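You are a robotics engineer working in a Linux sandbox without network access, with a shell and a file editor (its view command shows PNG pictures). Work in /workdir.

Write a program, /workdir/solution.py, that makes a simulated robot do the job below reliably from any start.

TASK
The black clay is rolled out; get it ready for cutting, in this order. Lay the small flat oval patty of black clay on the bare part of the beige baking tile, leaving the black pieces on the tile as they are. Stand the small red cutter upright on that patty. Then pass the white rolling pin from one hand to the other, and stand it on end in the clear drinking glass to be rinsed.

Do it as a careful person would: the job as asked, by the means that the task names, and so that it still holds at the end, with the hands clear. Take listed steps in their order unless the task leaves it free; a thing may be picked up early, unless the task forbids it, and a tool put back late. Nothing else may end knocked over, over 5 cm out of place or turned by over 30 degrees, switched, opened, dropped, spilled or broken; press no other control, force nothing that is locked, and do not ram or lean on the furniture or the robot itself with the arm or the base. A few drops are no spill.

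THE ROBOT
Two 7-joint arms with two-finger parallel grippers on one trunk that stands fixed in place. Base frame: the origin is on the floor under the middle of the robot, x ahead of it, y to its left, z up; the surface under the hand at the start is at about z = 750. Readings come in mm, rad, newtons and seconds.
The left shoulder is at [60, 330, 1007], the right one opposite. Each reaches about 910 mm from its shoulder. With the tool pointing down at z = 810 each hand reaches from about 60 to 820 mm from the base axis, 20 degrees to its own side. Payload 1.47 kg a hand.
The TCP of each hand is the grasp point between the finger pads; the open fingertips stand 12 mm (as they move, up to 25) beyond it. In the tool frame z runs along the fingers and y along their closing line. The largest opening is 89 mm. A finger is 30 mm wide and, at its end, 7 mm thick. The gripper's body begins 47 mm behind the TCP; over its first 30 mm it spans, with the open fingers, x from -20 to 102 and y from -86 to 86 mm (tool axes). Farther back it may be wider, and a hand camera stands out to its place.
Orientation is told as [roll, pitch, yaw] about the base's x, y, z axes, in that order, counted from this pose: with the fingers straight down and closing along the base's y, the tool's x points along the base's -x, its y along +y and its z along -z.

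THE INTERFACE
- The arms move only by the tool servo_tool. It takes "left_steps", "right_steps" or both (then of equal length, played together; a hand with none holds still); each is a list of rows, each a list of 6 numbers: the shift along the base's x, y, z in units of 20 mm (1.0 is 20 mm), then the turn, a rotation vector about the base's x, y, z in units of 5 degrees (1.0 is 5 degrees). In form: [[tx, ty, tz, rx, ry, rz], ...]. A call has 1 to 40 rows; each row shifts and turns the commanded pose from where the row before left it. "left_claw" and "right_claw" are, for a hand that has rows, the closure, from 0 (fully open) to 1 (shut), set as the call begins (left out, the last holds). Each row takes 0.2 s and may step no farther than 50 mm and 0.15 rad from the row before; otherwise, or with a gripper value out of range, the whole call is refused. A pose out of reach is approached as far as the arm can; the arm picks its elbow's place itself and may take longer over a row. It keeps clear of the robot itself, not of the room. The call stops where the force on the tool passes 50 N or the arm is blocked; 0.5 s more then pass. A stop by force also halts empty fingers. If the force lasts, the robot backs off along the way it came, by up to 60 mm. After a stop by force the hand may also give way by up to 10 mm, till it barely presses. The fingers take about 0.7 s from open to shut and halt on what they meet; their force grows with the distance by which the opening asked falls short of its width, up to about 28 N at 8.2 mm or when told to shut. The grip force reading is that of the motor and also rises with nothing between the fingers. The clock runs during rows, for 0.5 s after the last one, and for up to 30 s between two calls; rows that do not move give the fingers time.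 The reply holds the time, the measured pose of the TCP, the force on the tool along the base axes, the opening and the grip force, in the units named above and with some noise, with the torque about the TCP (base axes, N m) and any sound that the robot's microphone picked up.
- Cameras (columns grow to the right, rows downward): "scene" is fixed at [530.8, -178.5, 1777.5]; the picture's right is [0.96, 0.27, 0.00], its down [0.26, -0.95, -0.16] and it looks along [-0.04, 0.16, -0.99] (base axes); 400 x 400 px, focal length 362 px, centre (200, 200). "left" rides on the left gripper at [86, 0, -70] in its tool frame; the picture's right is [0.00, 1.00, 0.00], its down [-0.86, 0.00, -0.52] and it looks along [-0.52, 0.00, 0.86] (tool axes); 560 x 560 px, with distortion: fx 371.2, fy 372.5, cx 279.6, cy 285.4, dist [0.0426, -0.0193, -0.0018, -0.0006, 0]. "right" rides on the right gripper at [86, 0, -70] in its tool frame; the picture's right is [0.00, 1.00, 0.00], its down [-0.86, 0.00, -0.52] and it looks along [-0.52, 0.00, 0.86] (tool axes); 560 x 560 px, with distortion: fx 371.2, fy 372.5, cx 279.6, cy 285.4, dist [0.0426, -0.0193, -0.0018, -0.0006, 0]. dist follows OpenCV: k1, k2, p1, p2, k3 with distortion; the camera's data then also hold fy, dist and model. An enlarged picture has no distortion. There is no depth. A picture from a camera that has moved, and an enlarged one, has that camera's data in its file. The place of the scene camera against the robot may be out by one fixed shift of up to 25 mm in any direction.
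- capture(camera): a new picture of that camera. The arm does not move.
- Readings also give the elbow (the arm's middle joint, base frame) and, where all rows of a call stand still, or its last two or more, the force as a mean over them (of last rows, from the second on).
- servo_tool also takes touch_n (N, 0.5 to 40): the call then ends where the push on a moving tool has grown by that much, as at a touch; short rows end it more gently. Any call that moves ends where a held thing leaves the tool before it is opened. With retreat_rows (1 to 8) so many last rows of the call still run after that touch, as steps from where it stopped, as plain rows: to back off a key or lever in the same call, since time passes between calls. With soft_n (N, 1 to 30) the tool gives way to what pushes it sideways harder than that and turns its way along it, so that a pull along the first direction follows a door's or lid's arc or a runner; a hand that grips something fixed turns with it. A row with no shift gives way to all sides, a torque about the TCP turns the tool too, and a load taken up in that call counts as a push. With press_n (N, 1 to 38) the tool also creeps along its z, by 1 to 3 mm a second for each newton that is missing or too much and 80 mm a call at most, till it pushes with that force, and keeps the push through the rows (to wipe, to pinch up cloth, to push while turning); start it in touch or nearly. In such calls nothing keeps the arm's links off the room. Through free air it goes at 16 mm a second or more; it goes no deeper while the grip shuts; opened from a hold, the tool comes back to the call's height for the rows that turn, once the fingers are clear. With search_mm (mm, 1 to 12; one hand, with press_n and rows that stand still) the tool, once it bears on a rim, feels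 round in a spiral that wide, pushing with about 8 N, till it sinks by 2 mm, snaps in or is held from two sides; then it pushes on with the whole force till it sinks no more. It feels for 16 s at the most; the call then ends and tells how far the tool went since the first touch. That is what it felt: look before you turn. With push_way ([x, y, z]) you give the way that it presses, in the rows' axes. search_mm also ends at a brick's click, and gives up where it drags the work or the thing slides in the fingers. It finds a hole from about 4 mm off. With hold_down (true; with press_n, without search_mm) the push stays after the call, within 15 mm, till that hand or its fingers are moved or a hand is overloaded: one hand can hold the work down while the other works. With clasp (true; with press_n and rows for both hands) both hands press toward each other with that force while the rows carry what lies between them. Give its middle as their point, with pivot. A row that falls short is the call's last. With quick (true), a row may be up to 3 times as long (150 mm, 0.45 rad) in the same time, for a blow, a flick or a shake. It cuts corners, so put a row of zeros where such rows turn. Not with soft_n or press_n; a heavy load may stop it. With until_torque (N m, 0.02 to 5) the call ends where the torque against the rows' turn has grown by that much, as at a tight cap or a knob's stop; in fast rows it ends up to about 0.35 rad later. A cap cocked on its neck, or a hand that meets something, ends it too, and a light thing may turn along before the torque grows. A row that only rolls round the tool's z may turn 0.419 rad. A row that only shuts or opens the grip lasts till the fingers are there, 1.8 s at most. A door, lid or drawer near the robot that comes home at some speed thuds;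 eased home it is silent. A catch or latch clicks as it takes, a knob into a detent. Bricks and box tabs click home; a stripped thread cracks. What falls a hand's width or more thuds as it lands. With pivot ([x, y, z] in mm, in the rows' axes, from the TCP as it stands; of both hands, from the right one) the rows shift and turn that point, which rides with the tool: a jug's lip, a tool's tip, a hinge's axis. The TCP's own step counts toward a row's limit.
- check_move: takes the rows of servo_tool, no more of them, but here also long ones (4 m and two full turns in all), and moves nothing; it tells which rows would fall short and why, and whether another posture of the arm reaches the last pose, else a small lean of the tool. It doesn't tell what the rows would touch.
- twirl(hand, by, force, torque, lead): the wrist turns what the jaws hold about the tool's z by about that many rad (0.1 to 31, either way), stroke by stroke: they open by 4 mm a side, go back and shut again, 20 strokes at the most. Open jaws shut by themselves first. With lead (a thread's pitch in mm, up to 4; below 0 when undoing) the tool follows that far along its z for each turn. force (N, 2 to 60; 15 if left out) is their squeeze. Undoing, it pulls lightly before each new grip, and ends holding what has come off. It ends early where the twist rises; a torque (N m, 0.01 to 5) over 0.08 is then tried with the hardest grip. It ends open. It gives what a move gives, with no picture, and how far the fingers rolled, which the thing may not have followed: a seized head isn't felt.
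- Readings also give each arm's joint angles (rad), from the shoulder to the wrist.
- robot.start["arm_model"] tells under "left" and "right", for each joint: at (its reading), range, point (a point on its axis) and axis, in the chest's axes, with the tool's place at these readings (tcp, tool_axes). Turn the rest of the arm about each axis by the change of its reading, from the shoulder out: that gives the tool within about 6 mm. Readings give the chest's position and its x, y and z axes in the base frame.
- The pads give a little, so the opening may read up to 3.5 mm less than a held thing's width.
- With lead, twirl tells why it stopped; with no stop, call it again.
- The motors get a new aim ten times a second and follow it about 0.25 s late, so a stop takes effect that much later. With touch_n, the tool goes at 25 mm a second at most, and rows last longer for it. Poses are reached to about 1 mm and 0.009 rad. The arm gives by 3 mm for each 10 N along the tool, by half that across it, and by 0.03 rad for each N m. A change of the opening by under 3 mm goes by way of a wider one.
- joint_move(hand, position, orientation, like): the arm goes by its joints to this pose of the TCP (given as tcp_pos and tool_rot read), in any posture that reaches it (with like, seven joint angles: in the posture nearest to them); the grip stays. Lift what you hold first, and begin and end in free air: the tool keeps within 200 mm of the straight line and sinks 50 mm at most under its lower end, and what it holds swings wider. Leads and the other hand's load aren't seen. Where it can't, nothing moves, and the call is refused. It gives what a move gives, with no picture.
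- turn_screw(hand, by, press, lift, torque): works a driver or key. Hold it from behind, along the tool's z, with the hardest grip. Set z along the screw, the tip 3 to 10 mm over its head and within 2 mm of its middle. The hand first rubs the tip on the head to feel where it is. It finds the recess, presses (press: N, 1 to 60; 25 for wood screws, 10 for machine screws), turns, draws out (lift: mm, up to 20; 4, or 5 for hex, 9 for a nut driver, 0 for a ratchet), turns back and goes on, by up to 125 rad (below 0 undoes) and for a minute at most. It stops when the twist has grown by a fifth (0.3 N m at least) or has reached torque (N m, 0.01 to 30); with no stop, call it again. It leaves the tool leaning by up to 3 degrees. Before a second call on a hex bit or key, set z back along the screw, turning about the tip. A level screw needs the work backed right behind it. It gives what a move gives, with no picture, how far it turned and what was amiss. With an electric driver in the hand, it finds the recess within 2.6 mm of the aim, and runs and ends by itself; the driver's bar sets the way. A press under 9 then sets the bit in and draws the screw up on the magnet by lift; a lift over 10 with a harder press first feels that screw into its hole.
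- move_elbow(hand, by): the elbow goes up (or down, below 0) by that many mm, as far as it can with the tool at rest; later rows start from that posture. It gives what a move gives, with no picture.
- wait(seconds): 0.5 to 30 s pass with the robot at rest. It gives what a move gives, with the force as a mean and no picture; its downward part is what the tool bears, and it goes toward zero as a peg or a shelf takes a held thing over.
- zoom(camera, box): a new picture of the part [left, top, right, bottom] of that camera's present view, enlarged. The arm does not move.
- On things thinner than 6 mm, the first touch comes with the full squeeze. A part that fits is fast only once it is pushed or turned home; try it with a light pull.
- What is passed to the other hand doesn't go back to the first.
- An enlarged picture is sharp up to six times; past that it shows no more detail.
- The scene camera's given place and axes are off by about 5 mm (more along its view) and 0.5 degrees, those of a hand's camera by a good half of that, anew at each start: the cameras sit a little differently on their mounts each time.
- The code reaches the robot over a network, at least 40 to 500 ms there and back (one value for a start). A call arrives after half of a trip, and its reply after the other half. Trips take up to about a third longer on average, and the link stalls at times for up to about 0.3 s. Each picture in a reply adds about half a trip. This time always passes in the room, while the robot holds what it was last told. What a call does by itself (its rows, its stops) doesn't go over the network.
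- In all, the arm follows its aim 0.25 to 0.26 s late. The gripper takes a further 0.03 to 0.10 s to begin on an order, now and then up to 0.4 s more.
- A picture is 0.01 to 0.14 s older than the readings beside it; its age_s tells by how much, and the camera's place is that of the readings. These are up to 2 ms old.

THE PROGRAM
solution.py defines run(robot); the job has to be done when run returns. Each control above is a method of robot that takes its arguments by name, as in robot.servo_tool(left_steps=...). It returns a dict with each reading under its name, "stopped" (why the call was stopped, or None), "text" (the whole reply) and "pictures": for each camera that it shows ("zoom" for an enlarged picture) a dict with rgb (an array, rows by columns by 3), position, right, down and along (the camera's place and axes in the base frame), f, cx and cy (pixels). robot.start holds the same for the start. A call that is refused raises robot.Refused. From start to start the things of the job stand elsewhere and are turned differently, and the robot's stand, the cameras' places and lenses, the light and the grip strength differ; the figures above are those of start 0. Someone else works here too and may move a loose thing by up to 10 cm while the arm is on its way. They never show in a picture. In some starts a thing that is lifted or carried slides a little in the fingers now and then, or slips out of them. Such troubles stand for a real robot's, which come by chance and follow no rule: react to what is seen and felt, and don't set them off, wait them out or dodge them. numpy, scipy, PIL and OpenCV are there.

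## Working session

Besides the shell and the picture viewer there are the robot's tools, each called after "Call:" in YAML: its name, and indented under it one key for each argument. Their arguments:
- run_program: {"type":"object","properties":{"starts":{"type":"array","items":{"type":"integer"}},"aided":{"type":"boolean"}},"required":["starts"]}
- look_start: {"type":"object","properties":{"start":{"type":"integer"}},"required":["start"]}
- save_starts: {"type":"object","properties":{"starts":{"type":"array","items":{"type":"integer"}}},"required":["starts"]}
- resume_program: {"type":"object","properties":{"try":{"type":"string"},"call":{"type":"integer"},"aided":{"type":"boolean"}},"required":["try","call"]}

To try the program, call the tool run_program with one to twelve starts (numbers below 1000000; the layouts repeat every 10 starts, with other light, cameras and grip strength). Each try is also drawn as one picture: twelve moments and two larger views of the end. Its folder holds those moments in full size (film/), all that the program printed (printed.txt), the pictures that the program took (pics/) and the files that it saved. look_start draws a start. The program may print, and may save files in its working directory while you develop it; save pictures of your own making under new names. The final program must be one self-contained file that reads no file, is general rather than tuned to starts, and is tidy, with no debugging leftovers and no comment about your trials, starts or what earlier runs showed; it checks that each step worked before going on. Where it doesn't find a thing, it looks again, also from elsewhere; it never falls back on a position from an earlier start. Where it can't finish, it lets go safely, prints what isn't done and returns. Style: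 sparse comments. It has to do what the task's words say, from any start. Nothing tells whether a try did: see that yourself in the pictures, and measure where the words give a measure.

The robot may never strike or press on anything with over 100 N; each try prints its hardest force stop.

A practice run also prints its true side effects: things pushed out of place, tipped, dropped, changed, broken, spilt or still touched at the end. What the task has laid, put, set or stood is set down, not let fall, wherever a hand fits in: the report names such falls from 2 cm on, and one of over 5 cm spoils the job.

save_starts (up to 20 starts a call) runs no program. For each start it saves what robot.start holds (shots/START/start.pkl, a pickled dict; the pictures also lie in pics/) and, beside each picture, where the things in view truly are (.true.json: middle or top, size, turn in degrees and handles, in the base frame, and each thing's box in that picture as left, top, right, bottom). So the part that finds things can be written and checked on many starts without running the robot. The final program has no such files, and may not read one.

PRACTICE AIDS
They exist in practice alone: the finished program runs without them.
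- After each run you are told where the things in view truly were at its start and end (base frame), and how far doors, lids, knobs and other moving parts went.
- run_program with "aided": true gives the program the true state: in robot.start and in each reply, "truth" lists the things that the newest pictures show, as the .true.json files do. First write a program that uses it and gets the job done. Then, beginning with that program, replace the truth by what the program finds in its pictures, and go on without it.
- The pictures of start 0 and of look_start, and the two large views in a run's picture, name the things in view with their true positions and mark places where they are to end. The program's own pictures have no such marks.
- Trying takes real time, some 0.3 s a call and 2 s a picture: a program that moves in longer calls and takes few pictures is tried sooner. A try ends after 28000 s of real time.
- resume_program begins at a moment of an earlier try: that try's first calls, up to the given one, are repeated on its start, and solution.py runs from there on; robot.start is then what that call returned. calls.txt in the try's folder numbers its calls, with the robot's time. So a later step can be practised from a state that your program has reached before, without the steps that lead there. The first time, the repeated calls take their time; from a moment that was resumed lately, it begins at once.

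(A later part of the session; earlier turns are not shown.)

```bash
cd /workdir && cat src/b_do.py
```

```text
# ---------------------------------------------------------------- hands

class Mishap(Exception):
    """A step went wrong; a new look and a new try may put it right."""


class Hand:
    def __init__(self, robot, side):
        self.robot, self.side = robot, side
        self.model = {key: np.array(value, float) for key, value in robot.start['arm_model'][side].items()}
        self.chest, self.chest_axes = np.array(robot.start['chest position']), np.array(robot.start['chest axes']).T
        self.shoulder = self.chest + self.chest_axes @ self.model['point'][0]
        self.calibration = Calibration(np.zeros(6), 750.0, 0.0)
        self.source = None  # where what the hand holds can be put back
        self.read(robot.start)
        self.adopt_pose()

    def read(self, reply):
        self.pos, self.opening = np.array(reply[self.side + '_tcp_pos']), reply[self.side + '_opening']
        self.rot = Rotation.from_euler('xyz', reply[self.side + '_tool_rot']).as_matrix() @ TOOL_DOWN
        self.holds = reply[self.side + '_gripper_force'] > 1.2 and self.opening > 5
        return reply['stopped']

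    def adopt_pose(self):
        m = self.rot @ TOOL_DOWN
        self.aim, self.aim_axes = self.pos, self.rot
        self.angles = np.array([np.degrees(np.arctan2(-m[0, 1], m[1, 1])) % 360, np.degrees(np.arctan2(m[2, 0], m[2, 2]))])

    def bearing(self, point):
        return heading_of(point - self.shoulder)

    def posture(self, point, angles):
        """Joint angles for a pose that keep the upper arm straight ahead, so that the elbow never swings outward."""
        model, goal = self.model, tool_axes(angles)
        guess = np.array([0, 0.2, np.radians(self.bearing(point)), 1.8, 0, 1.0,
                          np.radians(self.bearing(point) + 180 - angles[0])])

        def error(joints):
            shift, rot = self.chest, self.chest_axes
            steps = Rotation.from_rotvec(model['axis'] * (joints - model['at'])[:, None]).as_matrix()
            for pivot, step in zip(model['point'], steps):
                shift, rot = shift + rot @ (pivot - step @ pivot), rot @ step
            twist = Rotation.from_matrix(rot @ model['tool_axes'].T @ goal.T).as_rotvec()
            return np.r_[shift + rot @ model['tcp'] - point, 200 * twist, 10 * joints[0], 0.5 * (joints - guess)]

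        low, high = model['range'].T
        return least_squares(error, np.clip(guess, low + 0.05, high - 0.05), bounds=(low + 0.02, high - 0.02)).x

    def travel(self, point, angles):
        """Go through free air by the joints."""
        point, angles = np.array(point, float), np.array(angles, float)
        orientation = Rotation.from_matrix(tool_axes(angles) @ TOOL_DOWN).as_euler('xyz')
        try:
            stop = self.read(self.robot.joint_move(hand=self.side, position=point.tolist(), orientation=orientation.tolist(),
                                                   like=self.posture(point, angles).tolist()))
        except self.robot.Refused:
            self.move(point, angles)
            return
        self.aim, self.angles, self.aim_axes = point, angles, tool_axes(angles)
        if stop:
            self.adopt_pose()
            raise Mishap(stop)

    def move(self, point, angles=None, step=30.0, opening=None, touch=None, rest=0):
        """Go in a straight line, by step mm a row. With touch (N), tell whether a touch ended the move."""
        point = np.array(point, float)
        angles = self.angles if angles is None else np.array(angles, float)
        count = max(1, np.linalg.norm(point - self.aim) / step, np.linalg.norm(angles - self.angles) / 7)
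        count = min(int(np.ceil(count)), 40 - rest)
        rows, axes = [], self.aim_axes
        for i in range(1, count + 1):
            last, axes = axes, tool_axes(self.angles + (angles - self.angles) * i / count)
            twist = Rotation.from_matrix(axes @ last.T).as_rotvec(degrees=True)
            rows.append(np.r_[(point - self.aim) / count / 20, twist / 5].tolist())
        orders = {self.side + '_steps': rows + [[0.0] * 6] * rest}
        if opening is not None:
            orders[self.side + '_claw'] = 1 - opening / FULL_OPENING
        if touch is not None:
            orders['touch_n'] = touch
        stop = self.read(self.robot.servo_tool(**orders))
        self.aim, self.angles, self.aim_axes = point, angles, axes
        if stop:
            self.adopt_pose()
            if 'left the tool' in stop and opening is None:
                self.source = None
                raise Mishap(stop)
            if 'left the tool' not in stop and (touch is None or 'as much as' not in stop):
                raise Mishap(stop)
        return bool(stop)

    def swivel(self, yaw):
        """Make a wide turn of the downward hand with its wrist alone, which keeps the elbow in."""
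        if abs(yaw - self.angles[0]) > 40 and abs(self.angles[1]) < 25:
            self.travel(self.aim, (yaw, self.angles[1]))

    def shift(self, by, **how):
        return self.move(self.aim + by, **how)

    def home_in(self, point):
        """Take out what a move has left over."""
        for gain in (1, 0.6, 0.6, 0.5):
            self.shift(gain * (point - self.pos), step=4, rest=3)
            if np.linalg.norm(point - self.pos) < 0.65:
                break

    def grip(self, opening):
        self.move(self.aim, opening=opening, rest=2)

    def pinch(self, width):
        """Soft clay flows under a firm grip: close just past its width, and further only if nothing bears."""
        for depth in (2.2, 5.3, 8.4):
            self.grip(width - depth)
            if self.holds:
                return
        raise Mishap('the fingers close on nothing')

    def check_hold(self, name, seen=False):
        if not (self.holds or seen):
            self.source = None
            raise Mishap(f'the {name} is not between the fingers')

    def rise_to(self, z):
        if self.pos[2] < z - 2:
            self.move(at_height(self.aim, z), step=15)

    def picture(self, reply, name):
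        return View(reply['pictures'][name], self.pos, self.opening, self.calibration)

    def look(self):
        self.read(self.robot.wait(seconds=0.5))
        return self.picture(self.robot.capture(camera=self.side), self.side)

    def zoom(self, point):
        """The sharpest enlargement round a point."""
        self.read(self.robot.wait(seconds=0.5))
        whole = self.robot.start['pictures'][self.side]
        c = ((point - self.pos) @ self.rot - CAMERA) @ CAMERA_AXES - self.calibration.mount[:3]
        size = whole['rgb'].shape[0]
        half = size // 12 + 1
        u, v = np.clip(c[:2] / c[2] * whole['f'] + [whole['cx'], whole['cy']], half, size - half).astype(int).tolist()
        return self.picture(self.robot.zoom(camera=self.side, box=[u - half, v - half, u + half, v + half]), 'zoom')

    def face(self, point, angles, distance, high=0.2):
        """Bring a point into the camera's picture, high enough above its middle to be clear of the fingers."""
        self.travel(point - tool_axes(angles) @ (CAMERA + CAMERA_AXES @ [0, -high * distance, distance]), angles)

    def view_of(self, *where):
        self.face(*where)
        return self.look()


def flange_of(cutter):
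    return (CUTTER_HEIGHT / 2 - 1) * cutter.axes[:, 2]


def hand_yaw(heading, least=85):
    """The yaw along a line that keeps the camera on the far side."""
    return (heading - least) % 180 + least


# ---------------------------------------------------------------- the job

class Job:
    # Where each hand looks first: (x, y), (yaw, tilt), distance.
    RIGHT_SURVEY = [((520, -220), (180, -15), 430), ((520, -210), (250, -22), 330), ((570, -200), (180, -36), 300),
                    ((520, -220), (110, -5), 320), ((520, -210), (170, 0), 280)]
    LEFT_SURVEY = [((720, 200), (150, -35), 420), ((690, 350), (180, -22), 450), ((690, 150), (230, -20), 420),
                   ((700, 150), (180, -20), 330)]
    RIGHT_REST, LEFT_REST = (470, -230, 1050), (480, 250, 1100)
    TIPPING_GROUND = (580, -260)  # far enough out for the right hand to lean back low
    HANDOVER = np.array([566.0, 11.0])
    GIVER, TAKER = (60, 90), (150, -33)
    GRIP_BELOW_TOP = 26.0

    def __init__(self, robot):
        self.robot, self.right, self.left = robot, Hand(robot, 'right'), Hand(robot, 'left')
        self.table = 750.0
        self.places, self.grasps, self.patty = {}, [], None
        self.done = set()  # what the hands have carried out; the cameras confirm it
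        self.hanging = None  # while the left hand holds the pin upright: its tilt, and the pin's foot in its axes

    def above(self, point, height):
        return at_height(point, self.table + height)

    # ---- finding things

    def survey(self):
        self.left.travel(self.LEFT_REST, (180, 0))
        self.right.travel(self.RIGHT_REST, (180, 0))
        views = self.calibrated_views(self.right, self.RIGHT_SURVEY)
        self.remember('tile', views, lambda v, near: find_bare_tile(v, self.above(near, TILE_HEIGHT), 260))
        self.remember('patty', views, lambda v, near: find_patty(v, self.above(near, 3), 320))
        self.remember('cutter', views, lambda v, near: find_red_spot(v, self.above(near, 9), 320))
        self.remember('pin', views, lambda v, near: find_pin(v, self.above(near, PIN_RADIUS), 260))
        views = self.calibrated_views(self.left, self.LEFT_SURVEY)
        self.remember('glass', views, lambda v, near: find_rim(v, self.above(near, GLASS_HEIGHT), 300))
        self.left.travel(self.LEFT_REST, (180, 0))

    def calibrated_views(self, hand, plan):
        views = [hand.view_of(self.above(point, 0), angles, distance, 0) for point, angles, distance in plan]
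        found = calibrate(views, self.above(plan[0][0], 0), height_known=hand is self.left)
        if not (np.abs(found.mount[:3]).max() < 15 and np.abs(found.mount[3:]).max() < 0.03 and np.isfinite(found.tint)):
            raise Mishap('the pictures of the table do not fit together')
        hand.calibration, self.table = found, found.table
        for view in views:
            view.adopt(found)
        return views

    def remember(self, name, views, find):
        """Keep the place on which most views agree, or else the middle of the first view as a start for the search."""
        middle = views[0].on_plane([views[0].lens[:2, 2]], self.table * UP)[0]
        found = [thing.centre for thing in (find(view, middle) for view in views) if thing is not None]
        self.places[name] = max(found or [middle], key=lambda p: sum(apart(p, q) < 15 for q in found))

    def search(self, hand, name, height, find, distance):
        """Look at a thing's last place, then from other sides and farther off, then round about."""
        last = self.places[name]
        stands = [((0, 0), (180, -5), distance), ((0, 0), (225, -5), distance + 80), ((0, 40), (150, -5), distance + 140)]
        stands += [(offset, (180, -10), distance + 100) for offset in ((0, 180), (180, 0), (180, 200), (0, -180), (-150, 0))]
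        for offset, angles, far in stands:
            target = self.above(last[:2] + offset, height)
            target[:2] = np.clip(target[:2], (400, -310), (800, 150) if hand is self.right else (850, 400))
            view = hand.view_of(target, angles, far)
            thing = find(view, target, 0.7 * far)
            if thing is not None:
                self.places[name] = thing.centre
                return thing, view
        raise Mishap(f'the {name} was not found')

    def best_grasp(self, view, centre, choices):
        """Of (yaw, the thing's place along the tool's x, opening, cost), a new one with little under the fingers."""
        def price(choice):
            yaw, shift, opening, cost = choice
            point = self.above(centre + shift * level(yaw), 4 + TILE_HEIGHT * on_tile)
            repeats = sum(apart(point, old) < 3 and skew(yaw, old_yaw) < 6 for old, old_yaw in self.grasps)
            return cost + 150 * repeats + finger_room(view, point, yaw, opening, on_tile)

        on_tile = lies_on_tile(view, centre)
        yaw, shift, opening, _ = min(choices, key=price)
        self.grasps.append((centre + shift * level(yaw), yaw))
        return yaw, shift, opening

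    # ---- the patty

    def lay_patty(self):
        hand = self.right
        patty, view = self.search(hand, 'patty', 3, find_patty, 250)
        spot = self.search(hand, 'tile', TILE_HEIGHT, lambda *where: find_bare_tile(*where, patty), 280)[0].centre
        yaw, shift, width = self.pick_patty(patty, view)
        hand.move(self.above(spot + 50 * level(yaw), 64), step=15)
        view = hand.look()
        hand.check_hold('patty', shows_held_patty(view, shift))
        if find_bare_tile(view, spot, 8) is None:
            raise Mishap('the tile is not where it was')
        hand.move(self.above(spot + shift * level(yaw), 45), step=12)
        hand.shift((spot[2] + fingertip(width) + 0.9 - hand.pos[2]) * UP, step=1.2, touch=2.5, rest=2)
        self.release(hand, width + 8)
        self.places['patty'] = spot
        self.done.add('patty')

    def pick_patty(self, patty, view):
        hand, yaw = self.right, hand_yaw(patty.heading)
        choices = [(yaw, shift, opening, 8 * abs(shift) + 25 * (31 - opening)) for shift in (0, -6, 6) for opening in (31, 28)]
        choices.append((hand_yaw(yaw + 90), 0, 55, 450))
        yaw, shift, opening = self.best_grasp(view, patty.centre, choices)
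        width = PATTY_LENGTH if opening > PATTY_LENGTH else PATTY_WIDTH
        hand.travel(self.above(patty.centre, 95), (yaw, 0))
        hand.grip(opening)
        if hand.move(patty.centre + shift * level(yaw) + (fingertip(opening) + 26) * UP, step=10, touch=3):
            raise Mishap('something is in the way of the fingers')
        seen = find_patty(hand.look(), patty.centre, 25)
        if seen is None or apart(seen.centre, patty.centre) > 8 or skew(seen.heading, patty.heading) > 12:
            raise Mishap('the patty is not where it was')
        low = seen.centre[2] - 3 + fingertip(width) + 0.8
        hand.home_in(at_height(seen.centre + shift * level(yaw), low + 14))
        if hand.shift((low - hand.pos[2]) * UP, step=1.2, touch=2.5, rest=2):
            hand.shift(0.7 * UP)
        if hand.pos[2] > low + 4.5:
            raise Mishap('something is in the way of the fingers')
        hand.source = hand.pos, hand.angles
        self.done -= {'patty', 'cutter'}
        self.patty = None
        hand.pinch(width)
        hand.move(self.above(hand.aim, 60), step=8)
        return yaw, shift, width

    def release(self, hand, opening):
        hand.grip(opening)
        hand.source = None
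        hand.shift(20 * UP, step=5)
        hand.rise_to(self.table + 85)
        hand.grip(FULL_OPENING)

    def patty_on_tile(self):
        hand, spot = self.right, self.above(self.places['tile'], TILE_HEIGHT)
        for angles, distance in (((180, -5), 260), ((140, -5), 280), ((220, -5), 320)):
            view = hand.view_of(spot, angles, distance)
< truncated lines 300-359 >
            raise Mishap('something is in the way of the fingers')
        hand.home_in(grasp())
        hand.grip(np.ptp(CUTTER_POINTS @ cutter.axes.T @ axes[:, 1]) + 2.6)
        hand.source = hand.pos, hand.angles
        self.done.discard('cutter')
        hand.grip(8.5)
        held = Cutter((cutter.centre - hand.pos) @ hand.rot * [1, 0, 1], hand.rot.T @ cutter.axes, 0)
        hand.move(self.above(hand.aim, 60), step=6)
        hand.check_hold('cutter')
        return held

    def turn_cutter(self, cutter, view):
        """Tip a fallen cutter past its balance on a free spot: from its side it comes to stand, from its head to lie.

        Where the fingers have no room for the grip that this takes, it is first only moved there.
        """
        hand, tipping = self.right, -4
        spot = find_free_spot(view, self.TIPPING_GROUND, 100, 42) + [10, 0, 0]
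        lying = cutter.axes[2, 2] > -0.6
        foot = heading_of(-cutter.axes[:, 2]) % 360 if lying else hand_yaw(heading_of(cutter.axes[:, 0]))
        choices = [(hand_yaw(foot + off), shift, 24, 30 + abs(shift) + off % 90 / 3)
                   for off in range(0, 180, 30) for shift in (0, -10, 10)]
        choices += [(foot, tipping, 24, 0)] * (60 < foot < 330)
        yaw, shift, opening = self.best_grasp(view, cutter.centre + flange_of(cutter) / 2, choices)
        if shift == tipping:
            tilt, angles = 5, (180 + hand.bearing(spot), -62)
        else:
            tilt, angles = 0, (np.clip((yaw + 180 - foot) % 360, 85, 280), 0)
        held = self.pick_cutter(cutter, (yaw, tilt), shift, opening, 1.1)
        points = (held.centre + CUTTER_POINTS @ held.axes.T) @ tool_axes(angles).T
        goal = spot - points[np.argmin(points[:, 2])]
        hand.swivel(angles[0])
        hand.move(self.above(spot, 64), (angles[0], 0), step=15)
        hand.move(goal + 36 * UP, angles, step=5)
        hand.move(goal + 8 * UP, step=8)
        hand.shift((goal[2] - 1.5 - hand.pos[2]) * UP, step=0.8, touch=1.5)
        self.places['cutter'] = spot
        self.release(hand, 30)
        hand.move(hand.aim, (angles[0], 0))

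    def cutter_in_hand(self, held):
        """Look whether the cutter has slid in the fingers; small differences are the camera's."""
        hand = self.right
        view = hand.zoom(hand.pos + hand.rot @ held.centre)
        hand.check_hold('cutter')
        seen = find_held_cutter(view, Cutter(view.tcp + view.tool @ held.centre, view.tool @ held.axes, 0))
        if seen is None:
            raise Mishap('the cutter sits askew in the fingers')
        centre, axes = (seen.centre - view.tcp) @ view.tool * [1, 0, 1], view.tool.T @ seen.axes
        change = centre - held.centre
        sight = (held.centre - CAMERA) / np.linalg.norm(held.centre - CAMERA)
        slid = np.linalg.norm(np.cross(change, sight)) > 0.6 or abs(change @ sight) > 2 or abs(axes[0, 2]) > 0.1
        return Cutter(centre, axes, 0) if slid else held

    def set_cutter(self, held):
        """Let the cutter go a hair above the patty: soft clay slides away from under anything that presses on it."""
        hand, patty = self.right, self.patty
        yaw = hand_yaw(patty.heading)
        hand.swivel(yaw)
        hand.move(self.above(patty.centre + 30 * level(yaw), 66), (yaw, 0), step=15)
        patty = find_patty(hand.look(), patty.centre, 30)
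        if patty is None:
            raise Mishap('the patty is not where it was')
        top = self.above(patty.centre, TILE_HEIGHT + PATTY_HEIGHT)
        for gap, step in ((16, 10), (5, 4), (1.7, 2)):
            held = self.cutter_in_hand(held)
            lean = np.degrees(np.arctan2(held.axes[0, 2], -held.axes[2, 2]))
            tilt = np.clip(-lean, -15, 15) if abs(lean) > 5 else 0.0
            angles = (hand_yaw(patty.heading) if skew(patty.heading, yaw) > 12 else yaw, tilt)
            goal = top + (gap + CUTTER_HEIGHT / 2) * UP - tool_axes(angles) @ held.centre
            if gap > 2:
                hand.move(goal + hand.aim - hand.pos, angles, step=step, rest=2)
        hand.home_in(goal + 1.2 * UP)
        hand.move(at_height(hand.aim, hand.aim[2] + goal[2] - hand.pos[2]), angles, rest=3)
        self.release(hand, 21)
        self.places['cutter'] = top
        self.done.add('cutter')

    def cutter_on_patty(self):
        top = self.above(self.patty.centre, TILE_HEIGHT + PATTY_HEIGHT)
        spot = find_red_spot(self.right.look(), top + 9 * UP, 30)
        if spot is None or apart(spot.centre, top) > 25:
            return False
        cutter = self.measure_cutter(spot.centre)
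        if cutter is None:
            return False
        along, across, height = (cutter.centre - top) @ turn('z', self.patty.heading)
        return cutter.axes[2, 2] > 0.975 and abs(height - CUTTER_HEIGHT / 2) < 3 and np.hypot(along / 14, across / 5) < 1

    # ---- the rolling pin

    def pick_pin(self, hand, shifts):
        """Take the lying pin with its middle at one of these shifts along the tool's x. Gives that middle in the tool's axes."""
        pin, view = self.search(hand, 'pin', PIN_RADIUS, find_pin, 340)
        yaw = hand_yaw(pin.heading, 55 if hand is self.right else 110)
        choices = [(yaw, shift, opening, 6 * abs(shift - shifts[0]) + 15 * (46 - opening))
                   for shift in shifts for opening in (46, 40)]
        yaw, shift, opening = self.best_grasp(view, pin.centre, choices)
        hand.travel(self.above(pin.centre + shift * level(yaw), 110), (yaw, 0))
        hand.grip(opening)
        hand.move(self.above(hand.aim, 66), step=15)
        seen = find_pin(hand.look(), pin.centre, 60, pin.heading)
        if seen is not None:
            along, across, _ = (seen.centre - pin.centre) @ turn('z', yaw)
        if seen is None or abs(along) > 28 or abs(across) > 8 or skew(seen.heading, pin.heading) > 5:
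            raise Mishap('the rolling pin is not where it was')
        grasp = pin.centre + shift * level(yaw) + across * level(yaw + 90)
        hand.move(at_height(grasp, hand.aim[2]) + hand.aim - hand.pos)
        hand.shift((self.table + fingertip(28) + 2.5 - hand.pos[2]) * UP, step=4, touch=3)
        if hand.pos[2] > self.table + fingertip(28) + 10:
            raise Mishap('something is in the way of the fingers')
        hand.source = hand.pos, hand.angles
        hand.grip(33)
        hand.grip(0)
        held = (at_height(pin.centre, self.table + PIN_RADIUS) - hand.pos) @ hand.rot * [1, 0, 1]
        hand.shift(30 * UP, step=6)
        hand.check_hold('rolling pin')
        hand.move(self.above(hand.aim, 140), step=15)
        return held

    def pass_pin(self):
        giver, taker = self.right, self.left
        held = self.pick_pin(giver, (0, -10, 10, -20, 20, -30))
        middle = self.above(self.HANDOVER, 190)
        giver.move(self.above((520, -200), 180), (giver.angles[0] / 2 + self.GIVER[0] / 2, 20))
        giver.move(middle - tool_axes(self.GIVER) @ held, self.GIVER)
        giver.check_hold('rolling pin')

        taker.face(middle + 60 * UP, (self.TAKER[0], -68), 250, 0)
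        taker.grip(70)
        side = level(self.GIVER[0])
        for _ in range(3):
            pivot = giver.pos + giver.rot[:, 2] * held[2]
            top = find_pin_top(taker.look(), pivot, PIN_LENGTH / 2 - held[0], side, np.arange(-30, 31, 1.5))
            if top.clearness < 0.4:
                raise Mishap('the top of the rolling pin was not found')
            lean = np.degrees(np.arcsin(top.axis @ side))
            if abs(lean) < 3.5:
                break
            giver.move(giver.aim, giver.angles + [0, lean], step=10)
        else:
            raise Mishap('the rolling pin does not stay upright')
        grasp, way = top.centre - self.GRIP_BELOW_TOP * top.axis, tool_axes(self.TAKER)[:, 2]
        taker.move(grasp - 100 * way, self.TAKER)
        taker.move(grasp - 55 * way)
        if taker.move(grasp + taker.aim - taker.pos, step=5, touch=4):
            raise Mishap('the rolling pin is in the way of the fingers')
        taker.grip(36)
        taker.grip(0)
        taker.check_hold('rolling pin')
        self.hanging = self.TAKER[1], (top.centre - PIN_LENGTH * top.axis - taker.pos) @ taker.rot * [1, 0, 1]
        self.done.add('pass')
        giver.source = None
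        giver.grip(75)
        giver.shift(-90 * giver.rot[:, 2], step=15)
        giver.move(self.above((500, -170), 230), (90, 45))

    def retake_pin(self):
        """A pin that was lost after the pass stays with the left hand, which turns it upright by itself."""
        hand = self.left
        self.search(hand, 'glass', GLASS_HEIGHT, find_rim, 300)
        foot = self.pick_pin(hand, (-35, -25, -45)) - [PIN_LENGTH / 2, 0, 0]
        hand.move(self.above(hand.aim, 290), step=20)
        spot = self.above((620, 220), 290)
        hand.travel(spot, (180 + hand.bearing(spot), 0))
        hand.move(spot, (hand.angles[0], -90))
        hand.check_hold('rolling pin')
        self.hanging, hand.source = (-90, foot), None

    def carry_pin(self, foot, bearing, **how):
        """Bring the foot of the upright pin to a point."""
        angles = 180 + bearing, self.hanging[0]
        return self.left.move(foot - tool_axes(angles) @ self.hanging[1], angles, **how)

    def pin_foot(self):
        return self.left.pos + self.left.rot @ self.hanging[1]

    def lower_pin(self, floor, bearing):
        """Feel for the floor with the pin's foot, let go and draw back."""
        hand = self.left
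        touched = self.carry_pin(floor + 20 * UP, bearing, step=5, touch=2.5)
        touched = touched or self.carry_pin(floor - 20 * UP, bearing, step=1.5, touch=2)
        if not touched or self.pin_foot()[2] > floor[2] + 35:
            raise Mishap('the foot of the rolling pin does not meet the floor')
        hand.grip(34)
        hand.grip(70)
        self.hanging, self.places['pin'] = None, floor
        hand.shift(-90 * hand.rot[:, 2], step=10)

    def stand_pin(self):
        hand, glass = self.left, self.above(self.places['glass'], GLASS_HEIGHT)
        bearing, clear = hand.bearing(glass), GLASS_HEIGHT + 32
        sees_down = self.hanging[0] > -50
        hand.shift((self.table + clear - self.pin_foot()[2]) * UP, step=12)
        self.carry_pin(self.above(glass - 75 * level(bearing), clear), bearing, step=20)
        if sees_down:
            rim = find_rim(hand.look(), glass, 130) or self.search(hand, 'glass', GLASS_HEIGHT, find_rim, 390)[0]
            glass = self.places['glass'] = rim.centre
        hand.check_hold('rolling pin')
        self.carry_pin(self.above(glass, clear - 12), bearing, step=15)
        if self.carry_pin(glass - 10 * UP, bearing, step=3, touch=2):
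            raise Mishap('the rolling pin meets the rim of the glass')
        if sees_down:
            rim = find_rim(hand.look(), glass, 16, least=0.22)
            if rim is None or apart(rim.centre, glass) > 9:
                raise Mishap('the glass is not where it was')
        self.lower_pin(self.above(glass, GLASS_FLOOR), bearing)

    def rinse_pin(self):
        if 'pass' not in self.done:
            self.pass_pin()
        elif self.hanging is None:
            self.retake_pin()
        self.stand_pin()

    def pin_in_glass(self):
        hand = self.left
        glass = self.above(self.places['glass'], GLASS_HEIGHT)
        for off in (0, -25):
            view = hand.view_of(glass + 60 * UP, (180 + hand.bearing(glass) + off, -56), 330, 0)
            rim = find_rim(view, glass, 40, least=0.35)
            side = level(heading_of(glass - view.pos) + 90)
            top = rim and find_pin_top(view, self.above(rim.centre, GLASS_FLOOR), PIN_LENGTH, side, np.arange(-26, 27))
            if top and top.clearness > 0.52:
                return True
        return False

    # ---- the whole

    def put_back(self, hand):
        """Set down what the hand still holds where it came from, and lift the hand clear."""
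        if hand.source is not None:
            point, angles = hand.source
            hand.rise_to(self.table + 60)
            hand.swivel(angles[0])
            hand.move(at_height(point, hand.aim[2]), angles, step=20)
            hand.move(at_height(point, min(hand.aim[2], point[2] + 50)), step=15)
            hand.move(point, step=2, touch=3)
            hand.grip(hand.opening + 10)
        hand.source = None
        hand.rise_to(self.table + (85 if abs(hand.angles[1]) < 25 else 160))

    def recover(self):
        """Get both hands free and apart, except that the left one keeps a pin that it holds upright."""
        left = self.left
        if self.hanging and not left.holds:
            self.hanging, self.places['pin'] = None, left.pos
        if not self.hanging and apart(left.pos, self.LEFT_REST) > 20:
            self.put_back(left)
            left.grip(max(left.opening, 46))
            left.shift(-80 * left.rot[:, 2], step=10)
            left.travel(self.LEFT_REST, (180, 0))
        self.put_back(self.right)

    def park_pin(self):
        """Stand the pin on a free part of the table."""
        hand = self.left
        hand.shift((self.table + GLASS_HEIGHT + 32 - self.pin_foot()[2]) * UP, step=12)
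        spot = find_free_spot(hand.look(), self.pin_foot(), 200, 60)
        self.carry_pin(self.above(spot, GLASS_HEIGHT + 32), hand.bearing(spot), step=20)
        self.lower_pin(spot, hand.bearing(spot))

    def next_step(self):
        """The number of the first step that is not seen to be done."""
        if 'glass' not in self.places:
            return 0
        if self.hanging:
            return 3
        if not ('patty' in self.done and self.patty_on_tile()):
            return 1
        if not ('cutter' in self.done and self.cutter_on_patty()):
            return 2
        return 4 if 'pass' in self.done and self.pin_in_glass() else 3

    def guarded(self, action, *arguments):
        try:
            action(*arguments)
        except (Mishap, self.robot.Refused) as trouble:
            print('Trouble:', trouble)
            return False
        return True

    def work(self):
        steps = [(self.survey, 'look over the table'), (self.lay_patty, 'lay the patty on the tile'),
                 (self.stand_cutter, 'stand the cutter on the patty'),
                 (self.rinse_pin, 'pass the rolling pin over and stand it in the glass')]
        tries = [3, 7, 9, 6, 0]
        step = 0

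        def advance():
            nonlocal step
            step = self.next_step()

        while tries[step]:
            tries[step] -= 1
            if not self.guarded(steps[step][0]):
                self.guarded(self.recover)
            self.guarded(advance)
        if self.hanging:
            self.guarded(self.park_pin)
        self.guarded(self.left.travel, self.LEFT_REST, (180, 0))
        self.guarded(self.right.travel, self.RIGHT_REST, (180, 0))
        print('Not done: ' + '; '.join(words for _, words in steps[step:]) if steps[step:] else 'Done.')


def run(robot):
    Job(robot).work()
```

```bash
cd /workdir && sed -n 292,365p src/b_do.py; cat src/c_dev.py src/f3.py; cat tmp/summ.py; cat tmp/live.py; ls runs | tail -20
```

```text
        hand.shift(20 * UP, step=5)
        hand.rise_to(self.table + 85)
        hand.grip(FULL_OPENING)

    def patty_on_tile(self):
        hand, spot = self.right, self.above(self.places['tile'], TILE_HEIGHT)
        for angles, distance in (((180, -5), 260), ((140, -5), 280), ((220, -5), 320)):
            view = hand.view_of(spot, angles, distance)
            patty = find_patty(view, spot + 3 * UP, 55)
            if patty is None:
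                continue
            patch = find_bare_tile(view, spot, 30, patty)
            stayed = self.patty is not None and apart(patty.centre, self.patty.centre) < 4
            if stayed or (patch and apart(patty.centre, patch.centre) + PATTY_LENGTH / 2 + 2 < patch.radius):
                self.places['patty'], self.patty = patty.centre, patty
                return True
        return False

    # ---- the cutter

    def measure_cutter(self, near):
        views = []
        for yaw in (225, 135):
            self.right.face(near, (yaw, -3), 185, 0)
            views.append(self.right.zoom(near))
        return find_cutter(views, near[2])

    def stand_cutter(self):
        hand = self.right
        spot, view = self.search(hand, 'cutter', 9, find_red_spot, 250)
        cutter = self.measure_cutter(spot.centre)
        if cutter is None:
            raise Mishap('the cutter could not be made out')
        if cutter.axes[2, 2] < 0.85:
            self.turn_cutter(cutter, view)
            return
        ears = heading_of(cutter.axes[:, 0])
        choices = [(hand_yaw(ears + off), shift, opening,
                    abs(off) + 6 * abs(shift - 4) + 20 * (24 - opening) + 0.3 * abs(hand_yaw(ears + off) - 170))
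                   for off in (0, -10, 10, -20, 20, -28, 28) for shift in (8, 4, -1, -6) for opening in (24, 20)]
        yaw, shift, opening = self.best_grasp(view, cutter.centre, choices)
        self.set_cutter(self.pick_cutter(cutter, (yaw, 0), shift, opening, 2.6))

    def pick_cutter(self, cutter, angles, shift, opening, gap):
        """Grip it with its flange at shift along the tool's x and the fingertips a gap over its ground.

        Gives its pose in the tool's axes.
        """
        hand, axes = self.right, tool_axes(angles)
        depth = -(CUTTER_POINTS @ cutter.axes[2]).min()
        ground = cutter.centre[2] - depth - self.table
        ground = min((0, TILE_HEIGHT, TILE_HEIGHT + PATTY_HEIGHT, ground + 2.2), key=lambda h: abs(h - ground))
        cutter = cutter._replace(centre=self.above(cutter.centre, ground + depth))
        height = self.table + ground + gap + np.abs(axes[2]) @ [FINGER_WIDTH / 2, 0, fingertip(13)]

        def grasp():
            point = cutter.centre + axes @ (flange_of(cutter) @ axes * [1, 0, 1] - [shift, 0, 0])
            return point + axes[:, 2] * (height - point[2]) / axes[2, 2]

        hand.travel(self.above(grasp(), 90), angles)
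        hand.grip(opening)
        if hand.move(grasp() + 18 * UP, step=10, touch=2.5):
            raise Mishap('something is in the way of the fingers')
        cutter = follow_cutter(hand.zoom(cutter.centre), cutter)
        if cutter is None:
            raise Mishap('the cutter is not where it was')
        hand.shift(grasp() + 14 * UP - hand.pos)
        if hand.shift((height + 1.5 - hand.pos[2]) * UP, step=2, touch=2.5):
            raise Mishap('something is in the way of the fingers')
        hand.home_in(grasp())
        hand.grip(np.ptp(CUTTER_POINTS @ cutter.axes.T @ axes[:, 1]) + 2.6)
        hand.source = hand.pos, hand.angles
        self.done.discard('cutter')
        hand.grip(8.5)


# ================= dev wrapper
import functools, time as _t
np.set_printoptions(precision=1, suppress=True, linewidth=250)
_log = open('log.txt', 'w', buffering=1)
_T = {}
import pickle
_V = []
_NAMES = ('black clay patty', 'red dot cutter', 'rolling pin', 'rinse glass')
def _fmt(x):
    if isinstance(x, Cutter): return 'C%s t%.0f e%.0f m%.2f' % (x.centre, np.degrees(np.arccos(np.clip(x.axes[2, 2], -1, 1))), heading_of(x.axes[:, 0]) % 180, x.misfit)
    if isinstance(x, (Thing, Patch)): return '%s/%.0f' % (x[0], x[1])
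    if isinstance(x, Blob): return '%s a%.0f' % (x.centre, x.area)
    if isinstance(x, Top): return '%s lean%.0f %.2f' % (x[0], np.degrees(np.arccos(min(x[1][2], 1))), x[2])
    if isinstance(x, tuple): return '(' + ', '.join(_fmt(y) for y in x) + ')'
    if isinstance(x, float): return '%.2f' % x
    if isinstance(x, View): return 'view'
    return str(x)
def _wrap(owner, name):
    f = owner[name] if isinstance(owner, dict) else getattr(owner, name)
    @functools.wraps(f)
    def g(*a, **k):
        try: r = f(*a, **k)
        except Exception as e:
            print('  !', name, repr(e)[:150], file=_log); raise
        print('  *', name, _fmt(r), file=_log); return r
    if isinstance(owner, dict): owner[name] = g
    else: setattr(owner, name, g)
for _n in 'calibrate shows_held_patty find_patty follow_cutter find_free_spot find_bare_tile find_red_spot find_cutter find_held_cutter find_pin find_pin_top find_rim'.split(): _wrap(globals(), _n)
for _n in 'next_step turn_cutter retake_pin best_grasp pick_cutter cutter_in_hand cutter_on_patty pick_pin pin_in_glass lay_patty set_cutter pass_pin stand_pin'.split(): _wrap(Job, _n)
class _Proxy:
    def __init__(s, r): s.r = r; s.start = r.start; s.Refused = r.Refused; s.n = 0; s.shown = {}
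    def __getattr__(s, name):
        def call(**k):
            try: L = getattr(s.r, name)(**k)
            except s.r.Refused as e:
                print('REFUSED', name, str(e)[:200], file=_log); raise
            s.n += 1; h = k.get('hand') or k.get('camera') or ('left' if 'left_steps' in k else 'right'); ch = []
            for t in L.get('truth', []):
                if t['name'] in _NAMES:
                    _T[t['name']] = t; d = (t['centre'], t.get('tilt'))
                    if s.shown.get(t['name']) != d: s.shown[t['name']] = d; ch.append('%s%s t%s' % (t['name'].split()[-1], np.array(d[0]).astype(int), d[1]))
            if name in ('capture', 'zoom', 'wait'):
                if name != 'wait' or ch: print(s.n, name, h, *ch, file=_log)
            else: print(s.n, name[:5], h[0], np.array(L[h + '_tcp_pos']), 'o%.1f' % L[h + '_opening'], 'f%.1f' % L[h + '_gripper_force'], 'e%.0f' % L[h + '_elbow'][1], (L['stopped'] or '')[:90], *ch, file=_log)
            return L
        return call
_pic = Hand.picture
def _picture(s, reply, name):
    v = _pic(s, reply, name)
    _V.append(dict(n=s.robot.n, side=s.side, name=name, pic={k: (np.array(x, np.uint8) if k == 'rgb' else x) for k, x in reply['pictures'][name].items()}, tcp=s.pos, o=s.opening, T=dict(_T), hand=s))
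    return v
Hand.picture = _picture
_run = run
def run(robot):
    p = _Proxy(robot)
    try: _run(p)
    finally:
        for v in _V: v['cal'] = tuple(v.pop('hand').calibration)
        pickle.dump(_V, open('views.pkl', 'wb'))

_count = {}
def once(name, n=1):
    _count[name] = _count.get(name, 0) + 1
    return _count[name] <= n
def layout(s):
    if 'L' not in _count:
        g = s.places['glass']
        _count['L'] = min({0: (690, 120), 1: (770, 130), 2: (707, 321), 3: (720, 180), 4: (670, 180), 5: (770, 180), 6: (704, 373), 7: (808, 326), 8: (720, 130)}.items(), key=lambda kv: apart(kv[1], g))[0]
    return _count['L']
def drop(hand):
    print('  # injected drop', file=_log)
    hand.grip(40); hand.source = None; hand.move(hand.aim, rest=10)
Job.patty_on_tile = Job.cutter_on_patty = lambda s: True
_sv = Job.survey
def survey(s):
    _sv(s); s.done |= {'patty', 'cutter'}; print('  # layout', layout(s), file=_log)
    if layout(s) == 3: s.places['glass'] = s.places['glass'] + [-50, 70, 0]
Job.survey = survey
_pk = Job.pick_pin
def pick_pin(s, hand, shifts):
    r = _pk(s, hand, shifts)
    if layout(s) == 0 and once('pin'): drop(hand)
    return r
Job.pick_pin = pick_pin
_st = Job.stand_pin
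def stand_pin(s):
    if layout(s) == 1 and once('pin'): drop(s.left)
    if layout(s) in (2, 7) and once('pin'):
        p = (s.pin_foot() + s.places['glass']) / 2
        s.carry_pin(s.above(p, 123), s.left.bearing(p), step=20); drop(s.left)
    if layout(s) == 4: raise Mishap('injected: no glass')
    return _st(s)
Job.stand_pin = stand_pin
_fr = find_rim
def find_rim(view, near, reach, least=0.5):
    r = _fr(view, near, reach, least)
    if reach == 130 and _count.get('L') == 3 and r and once('rim', 2):
        return Patch(r.centre + ([0, 36, 0] if _count['rim'] == 1 else [-62, 0, 0]), 38)
    return r
import sys,glob,re
from live import *
for d in sorted(glob.glob(f'/workdir/runs/{sys.argv[1]}_*'),key=lambda d:int(d.split('start')[1])):
    log=open(d+'/log.txt').read().split('\n')
    V=views(d.split('/')[-1]+'/..//'+d.split('/')[-1]) if 0 else None
    X=pickle.load(open(d+'/views.pkl','rb')); T=X[-1]['T']; cal=X[0]['cal']
    out=d.split('/')[-1]+' z%.1f'%cal[1]
    if T:
        p,c,r=(T.get(k,{}) for k in ('black clay patty','red dot cutter','rolling pin'))
        out+=' cut-pat %s tilt %s pin t%s z%s'%(np.subtract(c['centre'],p['centre']),c['tilt'],r['tilt'],r['centre'][2])
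    g=lambda name:[l.split(name)[1].strip() for l in log if l.startswith('  * '+name)]
    out+=' | last cutter '+' '.join(g('find_cutter ')[-1].split()[-3:]) if g('find_cutter ') else ''
    out+=' | tops '+' '.join(x.split()[-1].strip(')') for x in g('find_pin_top'))
    ev=[l for l in log if re.match(r'\d+ (servo|joint) r',l)]
    out+=' | elbow %d'%min(int(re.search(r' e(-?\d+)',l).group(1)) for l in ev)
    print(out)
    for i,l in enumerate(log):
        if l.startswith('  !') or 'REFUSED' in l or 'left the' in l or 'blocked' in l: print('     ',i,l[:170])
import pickle,numpy as np,sys,os,glob
sys.path.insert(0,'/workdir/src'); sys.path.insert(0,'/workdir/tmp')
from a_see import *
from show import mont
np.set_printoptions(precision=1,suppress=True,linewidth=200)
def views(run):
    out={}
    for x in pickle.load(open(glob.glob(f'/workdir/runs/{run}*')[0]+'/views.pkl','rb')):
        v=View(x['pic'],x['tcp'],x['o'],Calibration(*x['cal'])); v.T=x['T']; v.n=x['n']; v.name=x['name']; v.side=x['side']; out[x['n']]=v
    return out
if __name__=='__main__':
    V=views(sys.argv[1]); ns=[int(a) for a in sys.argv[4:]] or list(V)
    mont([V[n].rgb for n in ns],int(sys.argv[2]),int(sys.argv[3]),labels=ns)
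024_start47
024_start48
024_start49
025_start32
025_start34
025_start36
025_start37
026_start32
026_start34
026_start36
026_start37
027_start32
027_start34
027_start36
027_start37
028_start40
028_start41
028_start42
028_start43
028_start44
```

```bash
cd /workdir && ls runs/028_start41; sed -n 1,400p runs/028_start41/log.txt | cut -c1-170 | sed -n 40,130p
```

```text
calls.txt
film
film.png
log.txt
pics
printed.txt
solution.py
views.pkl
27 joint l [706.2 149.6 979. ] o88.6 f0.0 e310 
29 capture left
  * calibrate ([ 4.1  1.   0.   0.  -0.  -0. ], 750.36, 0.28)
  * find_rim [769.3 130.6 841.4]/38
  * find_rim [770.3 130.6 841.4]/38
  * find_rim [769.3 130.6 841.4]/38
  * find_rim [769.3 130.6 841.4]/38
30 joint l [ 480.7  249.2 1099.2] o88.6 f0.1 e318 
  # layout 1
  * next_step 3
31 joint r [ 589.2 -310.1 1022.7] o88.8 f0.1 e-326 
33 capture right
  * find_pin [ 580.  -343.   764.4]/1
  * best_grasp (181.00, 0, 46)
34 joint r [ 580.7 -343.1  860.5] o88.8 f0.1 e-334 
35 servo r [ 580.2 -343.4  860.4] o45.9 f0.0 e-334 
36 servo r [ 580.1 -342.8  816.1] o45.9 f0.0 e-334 
38 capture right
  * find_pin [ 566.  -343.3  764.4]/1
39 servo r [ 580.1 -342.9  816.5] o45.9 f0.0 e-334 
40 servo r [ 580.3 -341.9  778.2] o45.9 f0.0 e-337 
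41 servo r [ 580.  -341.9  777.9] o33.2 f0.0 e-334 
42 servo r [ 580.  -341.9  777.9] o27.1 f19.9 e-335  pin[ 581 -342  764] t1
43 servo r [ 580.  -343.3  808. ] o27.1 f19.5 e-334  pin[ 581 -343  794] t1
44 servo r [ 578.7 -343.2  891.7] o27.1 f20.0 e-332  pin[ 580 -343  878] t1
  * pick_pin [-0.   0.  13.5]
45 servo r [ 519.6 -200.7  931.8] o27.1 f19.1 e-319  pin[ 518 -197  918] t20
46 servo r [558.7  -2.5 940.2] o27.1 f20.0 e-305  pin[565   9 937] t90
47 joint l [ 463.8   69.7 1094.7] o88.6 f0.1 e313  pin[565   9 938] t90
48 servo l [ 463.9   69.7 1094.6] o69.9 f0.0 e313  pin[565  10 938] t90
50 capture left
  * find_pin_top [ 565.4    9.2 1051.2] lean0 0.59
51 servo l [ 519.2   35.7 1109. ] o69.9 f0.1 e357 
52 servo l [ 539.7   25.1 1073. ] o69.9 f0.1 e331 
53 servo l [ 564.9    8.2 1023. ] o69.9 f0.1 e289 
54 servo l [ 564.7    8.7 1023.2] o36.0 f0.0 e289 
55 servo l [ 564.9    8.9 1023.2] o27.8 f19.4 e289  pin[565   9 937] t90
56 servo r [558.5  -2.3 941. ] o75.3 f0.0 e-305  pin[565   9 936] t90
57 servo r [513.7 -80.2 941.9] o75.3 f0.1 e-322 
58 servo r [ 500.5 -170.7  980.3] o75.3 f0.1 e-330 
  * pass_pin None
  # injected drop
59 servo l [ 564.9    8.6 1022.7] o39.5 f0.1 e289  pin[564   9 863] t90
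60 servo l [ 564.9    8.6 1022.7] o39.5 f0.0 e289  pin[564   9 862] t90
61 servo l [ 564.3    7.4 1070.5] o39.8 f0.0 e299 
62 servo l [ 695.8  152.1 1070.9] o39.8 f0.1 e260 
64 capture left
  * find_rim [769.3 129.6 841.4]/38
  ! stand_pin Mishap('the rolling pin is not between the fingers')
65 servo l [ 695.5  151.7 1070.8] o45.6 f0.1 e260 
66 servo l [ 653.1  163.1 1137.6] o45.6 f0.0 e301 
67 joint l [ 479.8  250.2 1099.8] o45.6 f0.0 e320 
68 joint l [ 645.   164.8 1089.7] o45.6 f0.0 e317 
70 capture left
  * find_rim [769.3 129.6 841.4]/38
  * find_pin_top [784.4 189.7 988.7] lean16 0.10
71 joint l [ 671.6  214.3 1089.8] o45.6 f0.1 e325 
73 capture left
  * find_rim [769.3 130.6 841.4]/38
  * find_pin_top [707.8  55.6 987.1] lean24 0.25
  * pin_in_glass False
  * next_step 3
REFUSED joint_move it found no way there; nothing moved
74 servo l [ 751.6  143.4 1064.5] o45.9 f0.1 e257 
76 capture left
  * find_rim [770.3 129.6 841.4]/38
77 joint l [ 704.   151.5 1022.9] o45.7 f0.1 e300 
79 capture left
  * find_pin None
REFUSED joint_move it found no way there; nothing moved
80 servo l [ 708.7  162.8 1063.2] o45.7 f0.0 e258 
82 capture left
  * find_pin None
REFUSED joint_move it found no way there; nothing moved
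83 servo l [ 708.   161.9 1067.4] o45.7 f0.0 e253 
85 capture left
  * find_pin None
86 joint l [ 698.7  332.1 1123.3] o45.7 f0.0 e331 
88 capture left
  * find_pin None
REFUSED joint_move it found no way there; nothing moved
89 servo l [ 727.2  299.7 1121.1] o45.7 f0.1 e318 
91 capture left
  * find_pin None
REFUSED joint_move it found no way there; nothing moved
92 servo l [ 724.   405.2 1121.3] o45.7 f0.1 e362 
94 capture left
  * find_pin None
REFUSED joint_move it found no way there; nothing moved
95 servo l [ 570.5   26.4 1121.5] o45.7 f0.1 e265 
97 capture left
```

```bash
cd /workdir && grep -l "left the tool" runs/*/log.txt runs/*/printed.txt runs/*/calls.txt 2>/dev/null | head -30; echo; grep -h "left the tool" runs/*/log.txt | cut -c1-200 | head -20; cat tmp/slides.py; cd tmp; python3 slides.py 024; python3 slides.py 023
```

```text
runs/007_start1/log.txt
runs/007_start2/log.txt
runs/016_start34/log.txt
runs/021_start37/log.txt
runs/024_start45/log.txt
runs/025_start34/log.txt
runs/026_start32/log.txt
runs/026_start34/log.txt
runs/027_start34/log.txt
runs/016_start34/printed.txt
runs/017_start34/printed.txt
runs/018_start34/printed.txt
runs/019_start34/printed.txt

STOP stopped in row 1 (right hand): the held thing left the tool; the commanded pose is now the measured one 10.9
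STOP stopped in row 6 (right hand): the held thing left the tool; the commanded pose is now the measured one 56.3
44 servo r [ 396.2 -207.   775.4] o24.4 e-316 stopped in row 3 (right hand): the held thing left the tool; the commanded pose is now the
  ! lay_patty Mishap('stopped in row 3 (right hand): the held thing left the tool; the commanded pose is now the measured one')
46 servo r [ 495.7 -256.8  776.8] o21.7 f0.0 e-320 stopped in row 3 (right hand): the held thing left the tool; the commanded pose is now the
77 servo r [ 555.1 -168.8  782.2] o17.8 f1.3 e-311 stopped in row 3 (right hand): the held thing left the tool; the commanded pose is now the patty[ 555 -168  759] tNone
105 servo r [ 522.9 -190.3  782.2] o15.2 f2.0 e-312 stopped in row 3 (right hand): the held thing left the tool; the commanded pose is now the patty[ 529 -188  760] tNone
45 servo r [ 495.4 -207.1  775.4] o24.7 f0.1 e-314 stopped in row 3 (right hand): the held thing left the tool; the commanded pose is now the
45 servo r [ 394.8 -207.1  776.5] o23.8 f0.1 e-312 stopped in row 3 (right hand): the held thing left the tool; the commanded pose is now the
258 servo r [ 571.2 -304.7  777.9] o17.6 f2.7 e-326 stopped in row 3 (right hand): the held thing left the tool; the commanded pose is now the
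44 servo r [ 395.7 -207.7  777. ] o24.3 f0.1 e-309 stopped in row 3 (right hand): the held thing left the tool; the commanded pose is now the patty[ 396 -208  753] tNone
46 servo r [ 395.2 -207.9  775.8] o24.0 f0.2 e-313 stopped in row 3 (right hand): the held thing left the tool; the commanded pose is now the patty[ 396 -208  753] tNone
import sys,glob
from live import *
for d in sorted(glob.glob(f'/workdir/runs/{sys.argv[1]}_*'),key=lambda d:int(d.split('start')[1])):
    V=views(d.split('/')[-1]) if 0 else None
    X=pickle.load(open(d+'/views.pkl','rb')); out=[]; first={}
    for x in X:
        v=View(x['pic'],x['tcp'],x['o'],Calibration(*x['cal']))
        for name,t in x['T'].items():
            c=np.array(t['centre']); first.setdefault(name,c)
            loc=(c-v.tcp)@v.tool
            if name!='rinse glass' and x['o']<30 and abs(loc[1])<4 and np.linalg.norm(loc)<(30 if name!='rolling pin' else 120) and c[2]>772:
                out.append('%s%s'%(name.split()[-1][0:2],np.round(loc[[0,2]]).astype(int)))
    print(d[-7:],' '.join(out))
start40 pa[-1 24] cu[ 3 21] cu[ 3 21] cu[ 2 21] cu[ 3 21] pi[-51  75] pi[-51  75]
start41 pa[ 0 24] cu[ 4 21] cu[ 4 21] cu[ 4 21] cu[ 4 21] pi[-47  72] pi[-47  71]
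start42 pa[ 0 25] cu[ 3 22] cu[ 3 22] cu[ 4 21] cu[ 4 22] pi[-47  74] pi[-46  73]
start43 pa[-1 24] cu[ 3 20] cu[ 3 20] cu[ 3 20] cu[ 3 19] pi[-49  75] pi[-50  75]
start44 pa[ 0 22] cu[ 3 21] cu[ 3 21] cu[ 4 22] cu[ 4 21] pi[-47  74] pi[-46  74]
start45 pa[ 1 22] cu[ 3 22] cu[ 3 22] cu[ 2 21] cu[ 3 22] pi[-46  70] pi[-46  70]
start46 pa[-1 24] cu[ 3 22] cu[ 3 22] cu[ 4 22] cu[ 4 22] pi[-48  72] pi[-47  72]
start47 pa[ 0 24] cu[ 2 21] cu[ 2 21] cu[ 2 21] cu[ 2 21] pi[-48  72] pi[-47  73]
start48 pa[-1 23] cu[ 4 22] cu[ 4 22] cu[ 4 21] cu[ 3 21] pi[-48  72] pi[-48  72]
start49 pa[ 2 24] cu[ 3 20] cu[ 3 20] cu[ 4 19] cu[ 3 19] pi[-46  75] pi[-46  74]Traceback (most recent call last):
  File "/workdir/tmp/slides.py", line 5, in <module>
    X=pickle.load(open(d+'/views.pkl','rb')); out=[]; first={}
                  ~~~~^^^^^^^^^^^^^^^^^^^^^
FileNotFoundError: [Errno 2] No such file or directory: '/workdir/runs/023_start37/views.pkl'
```

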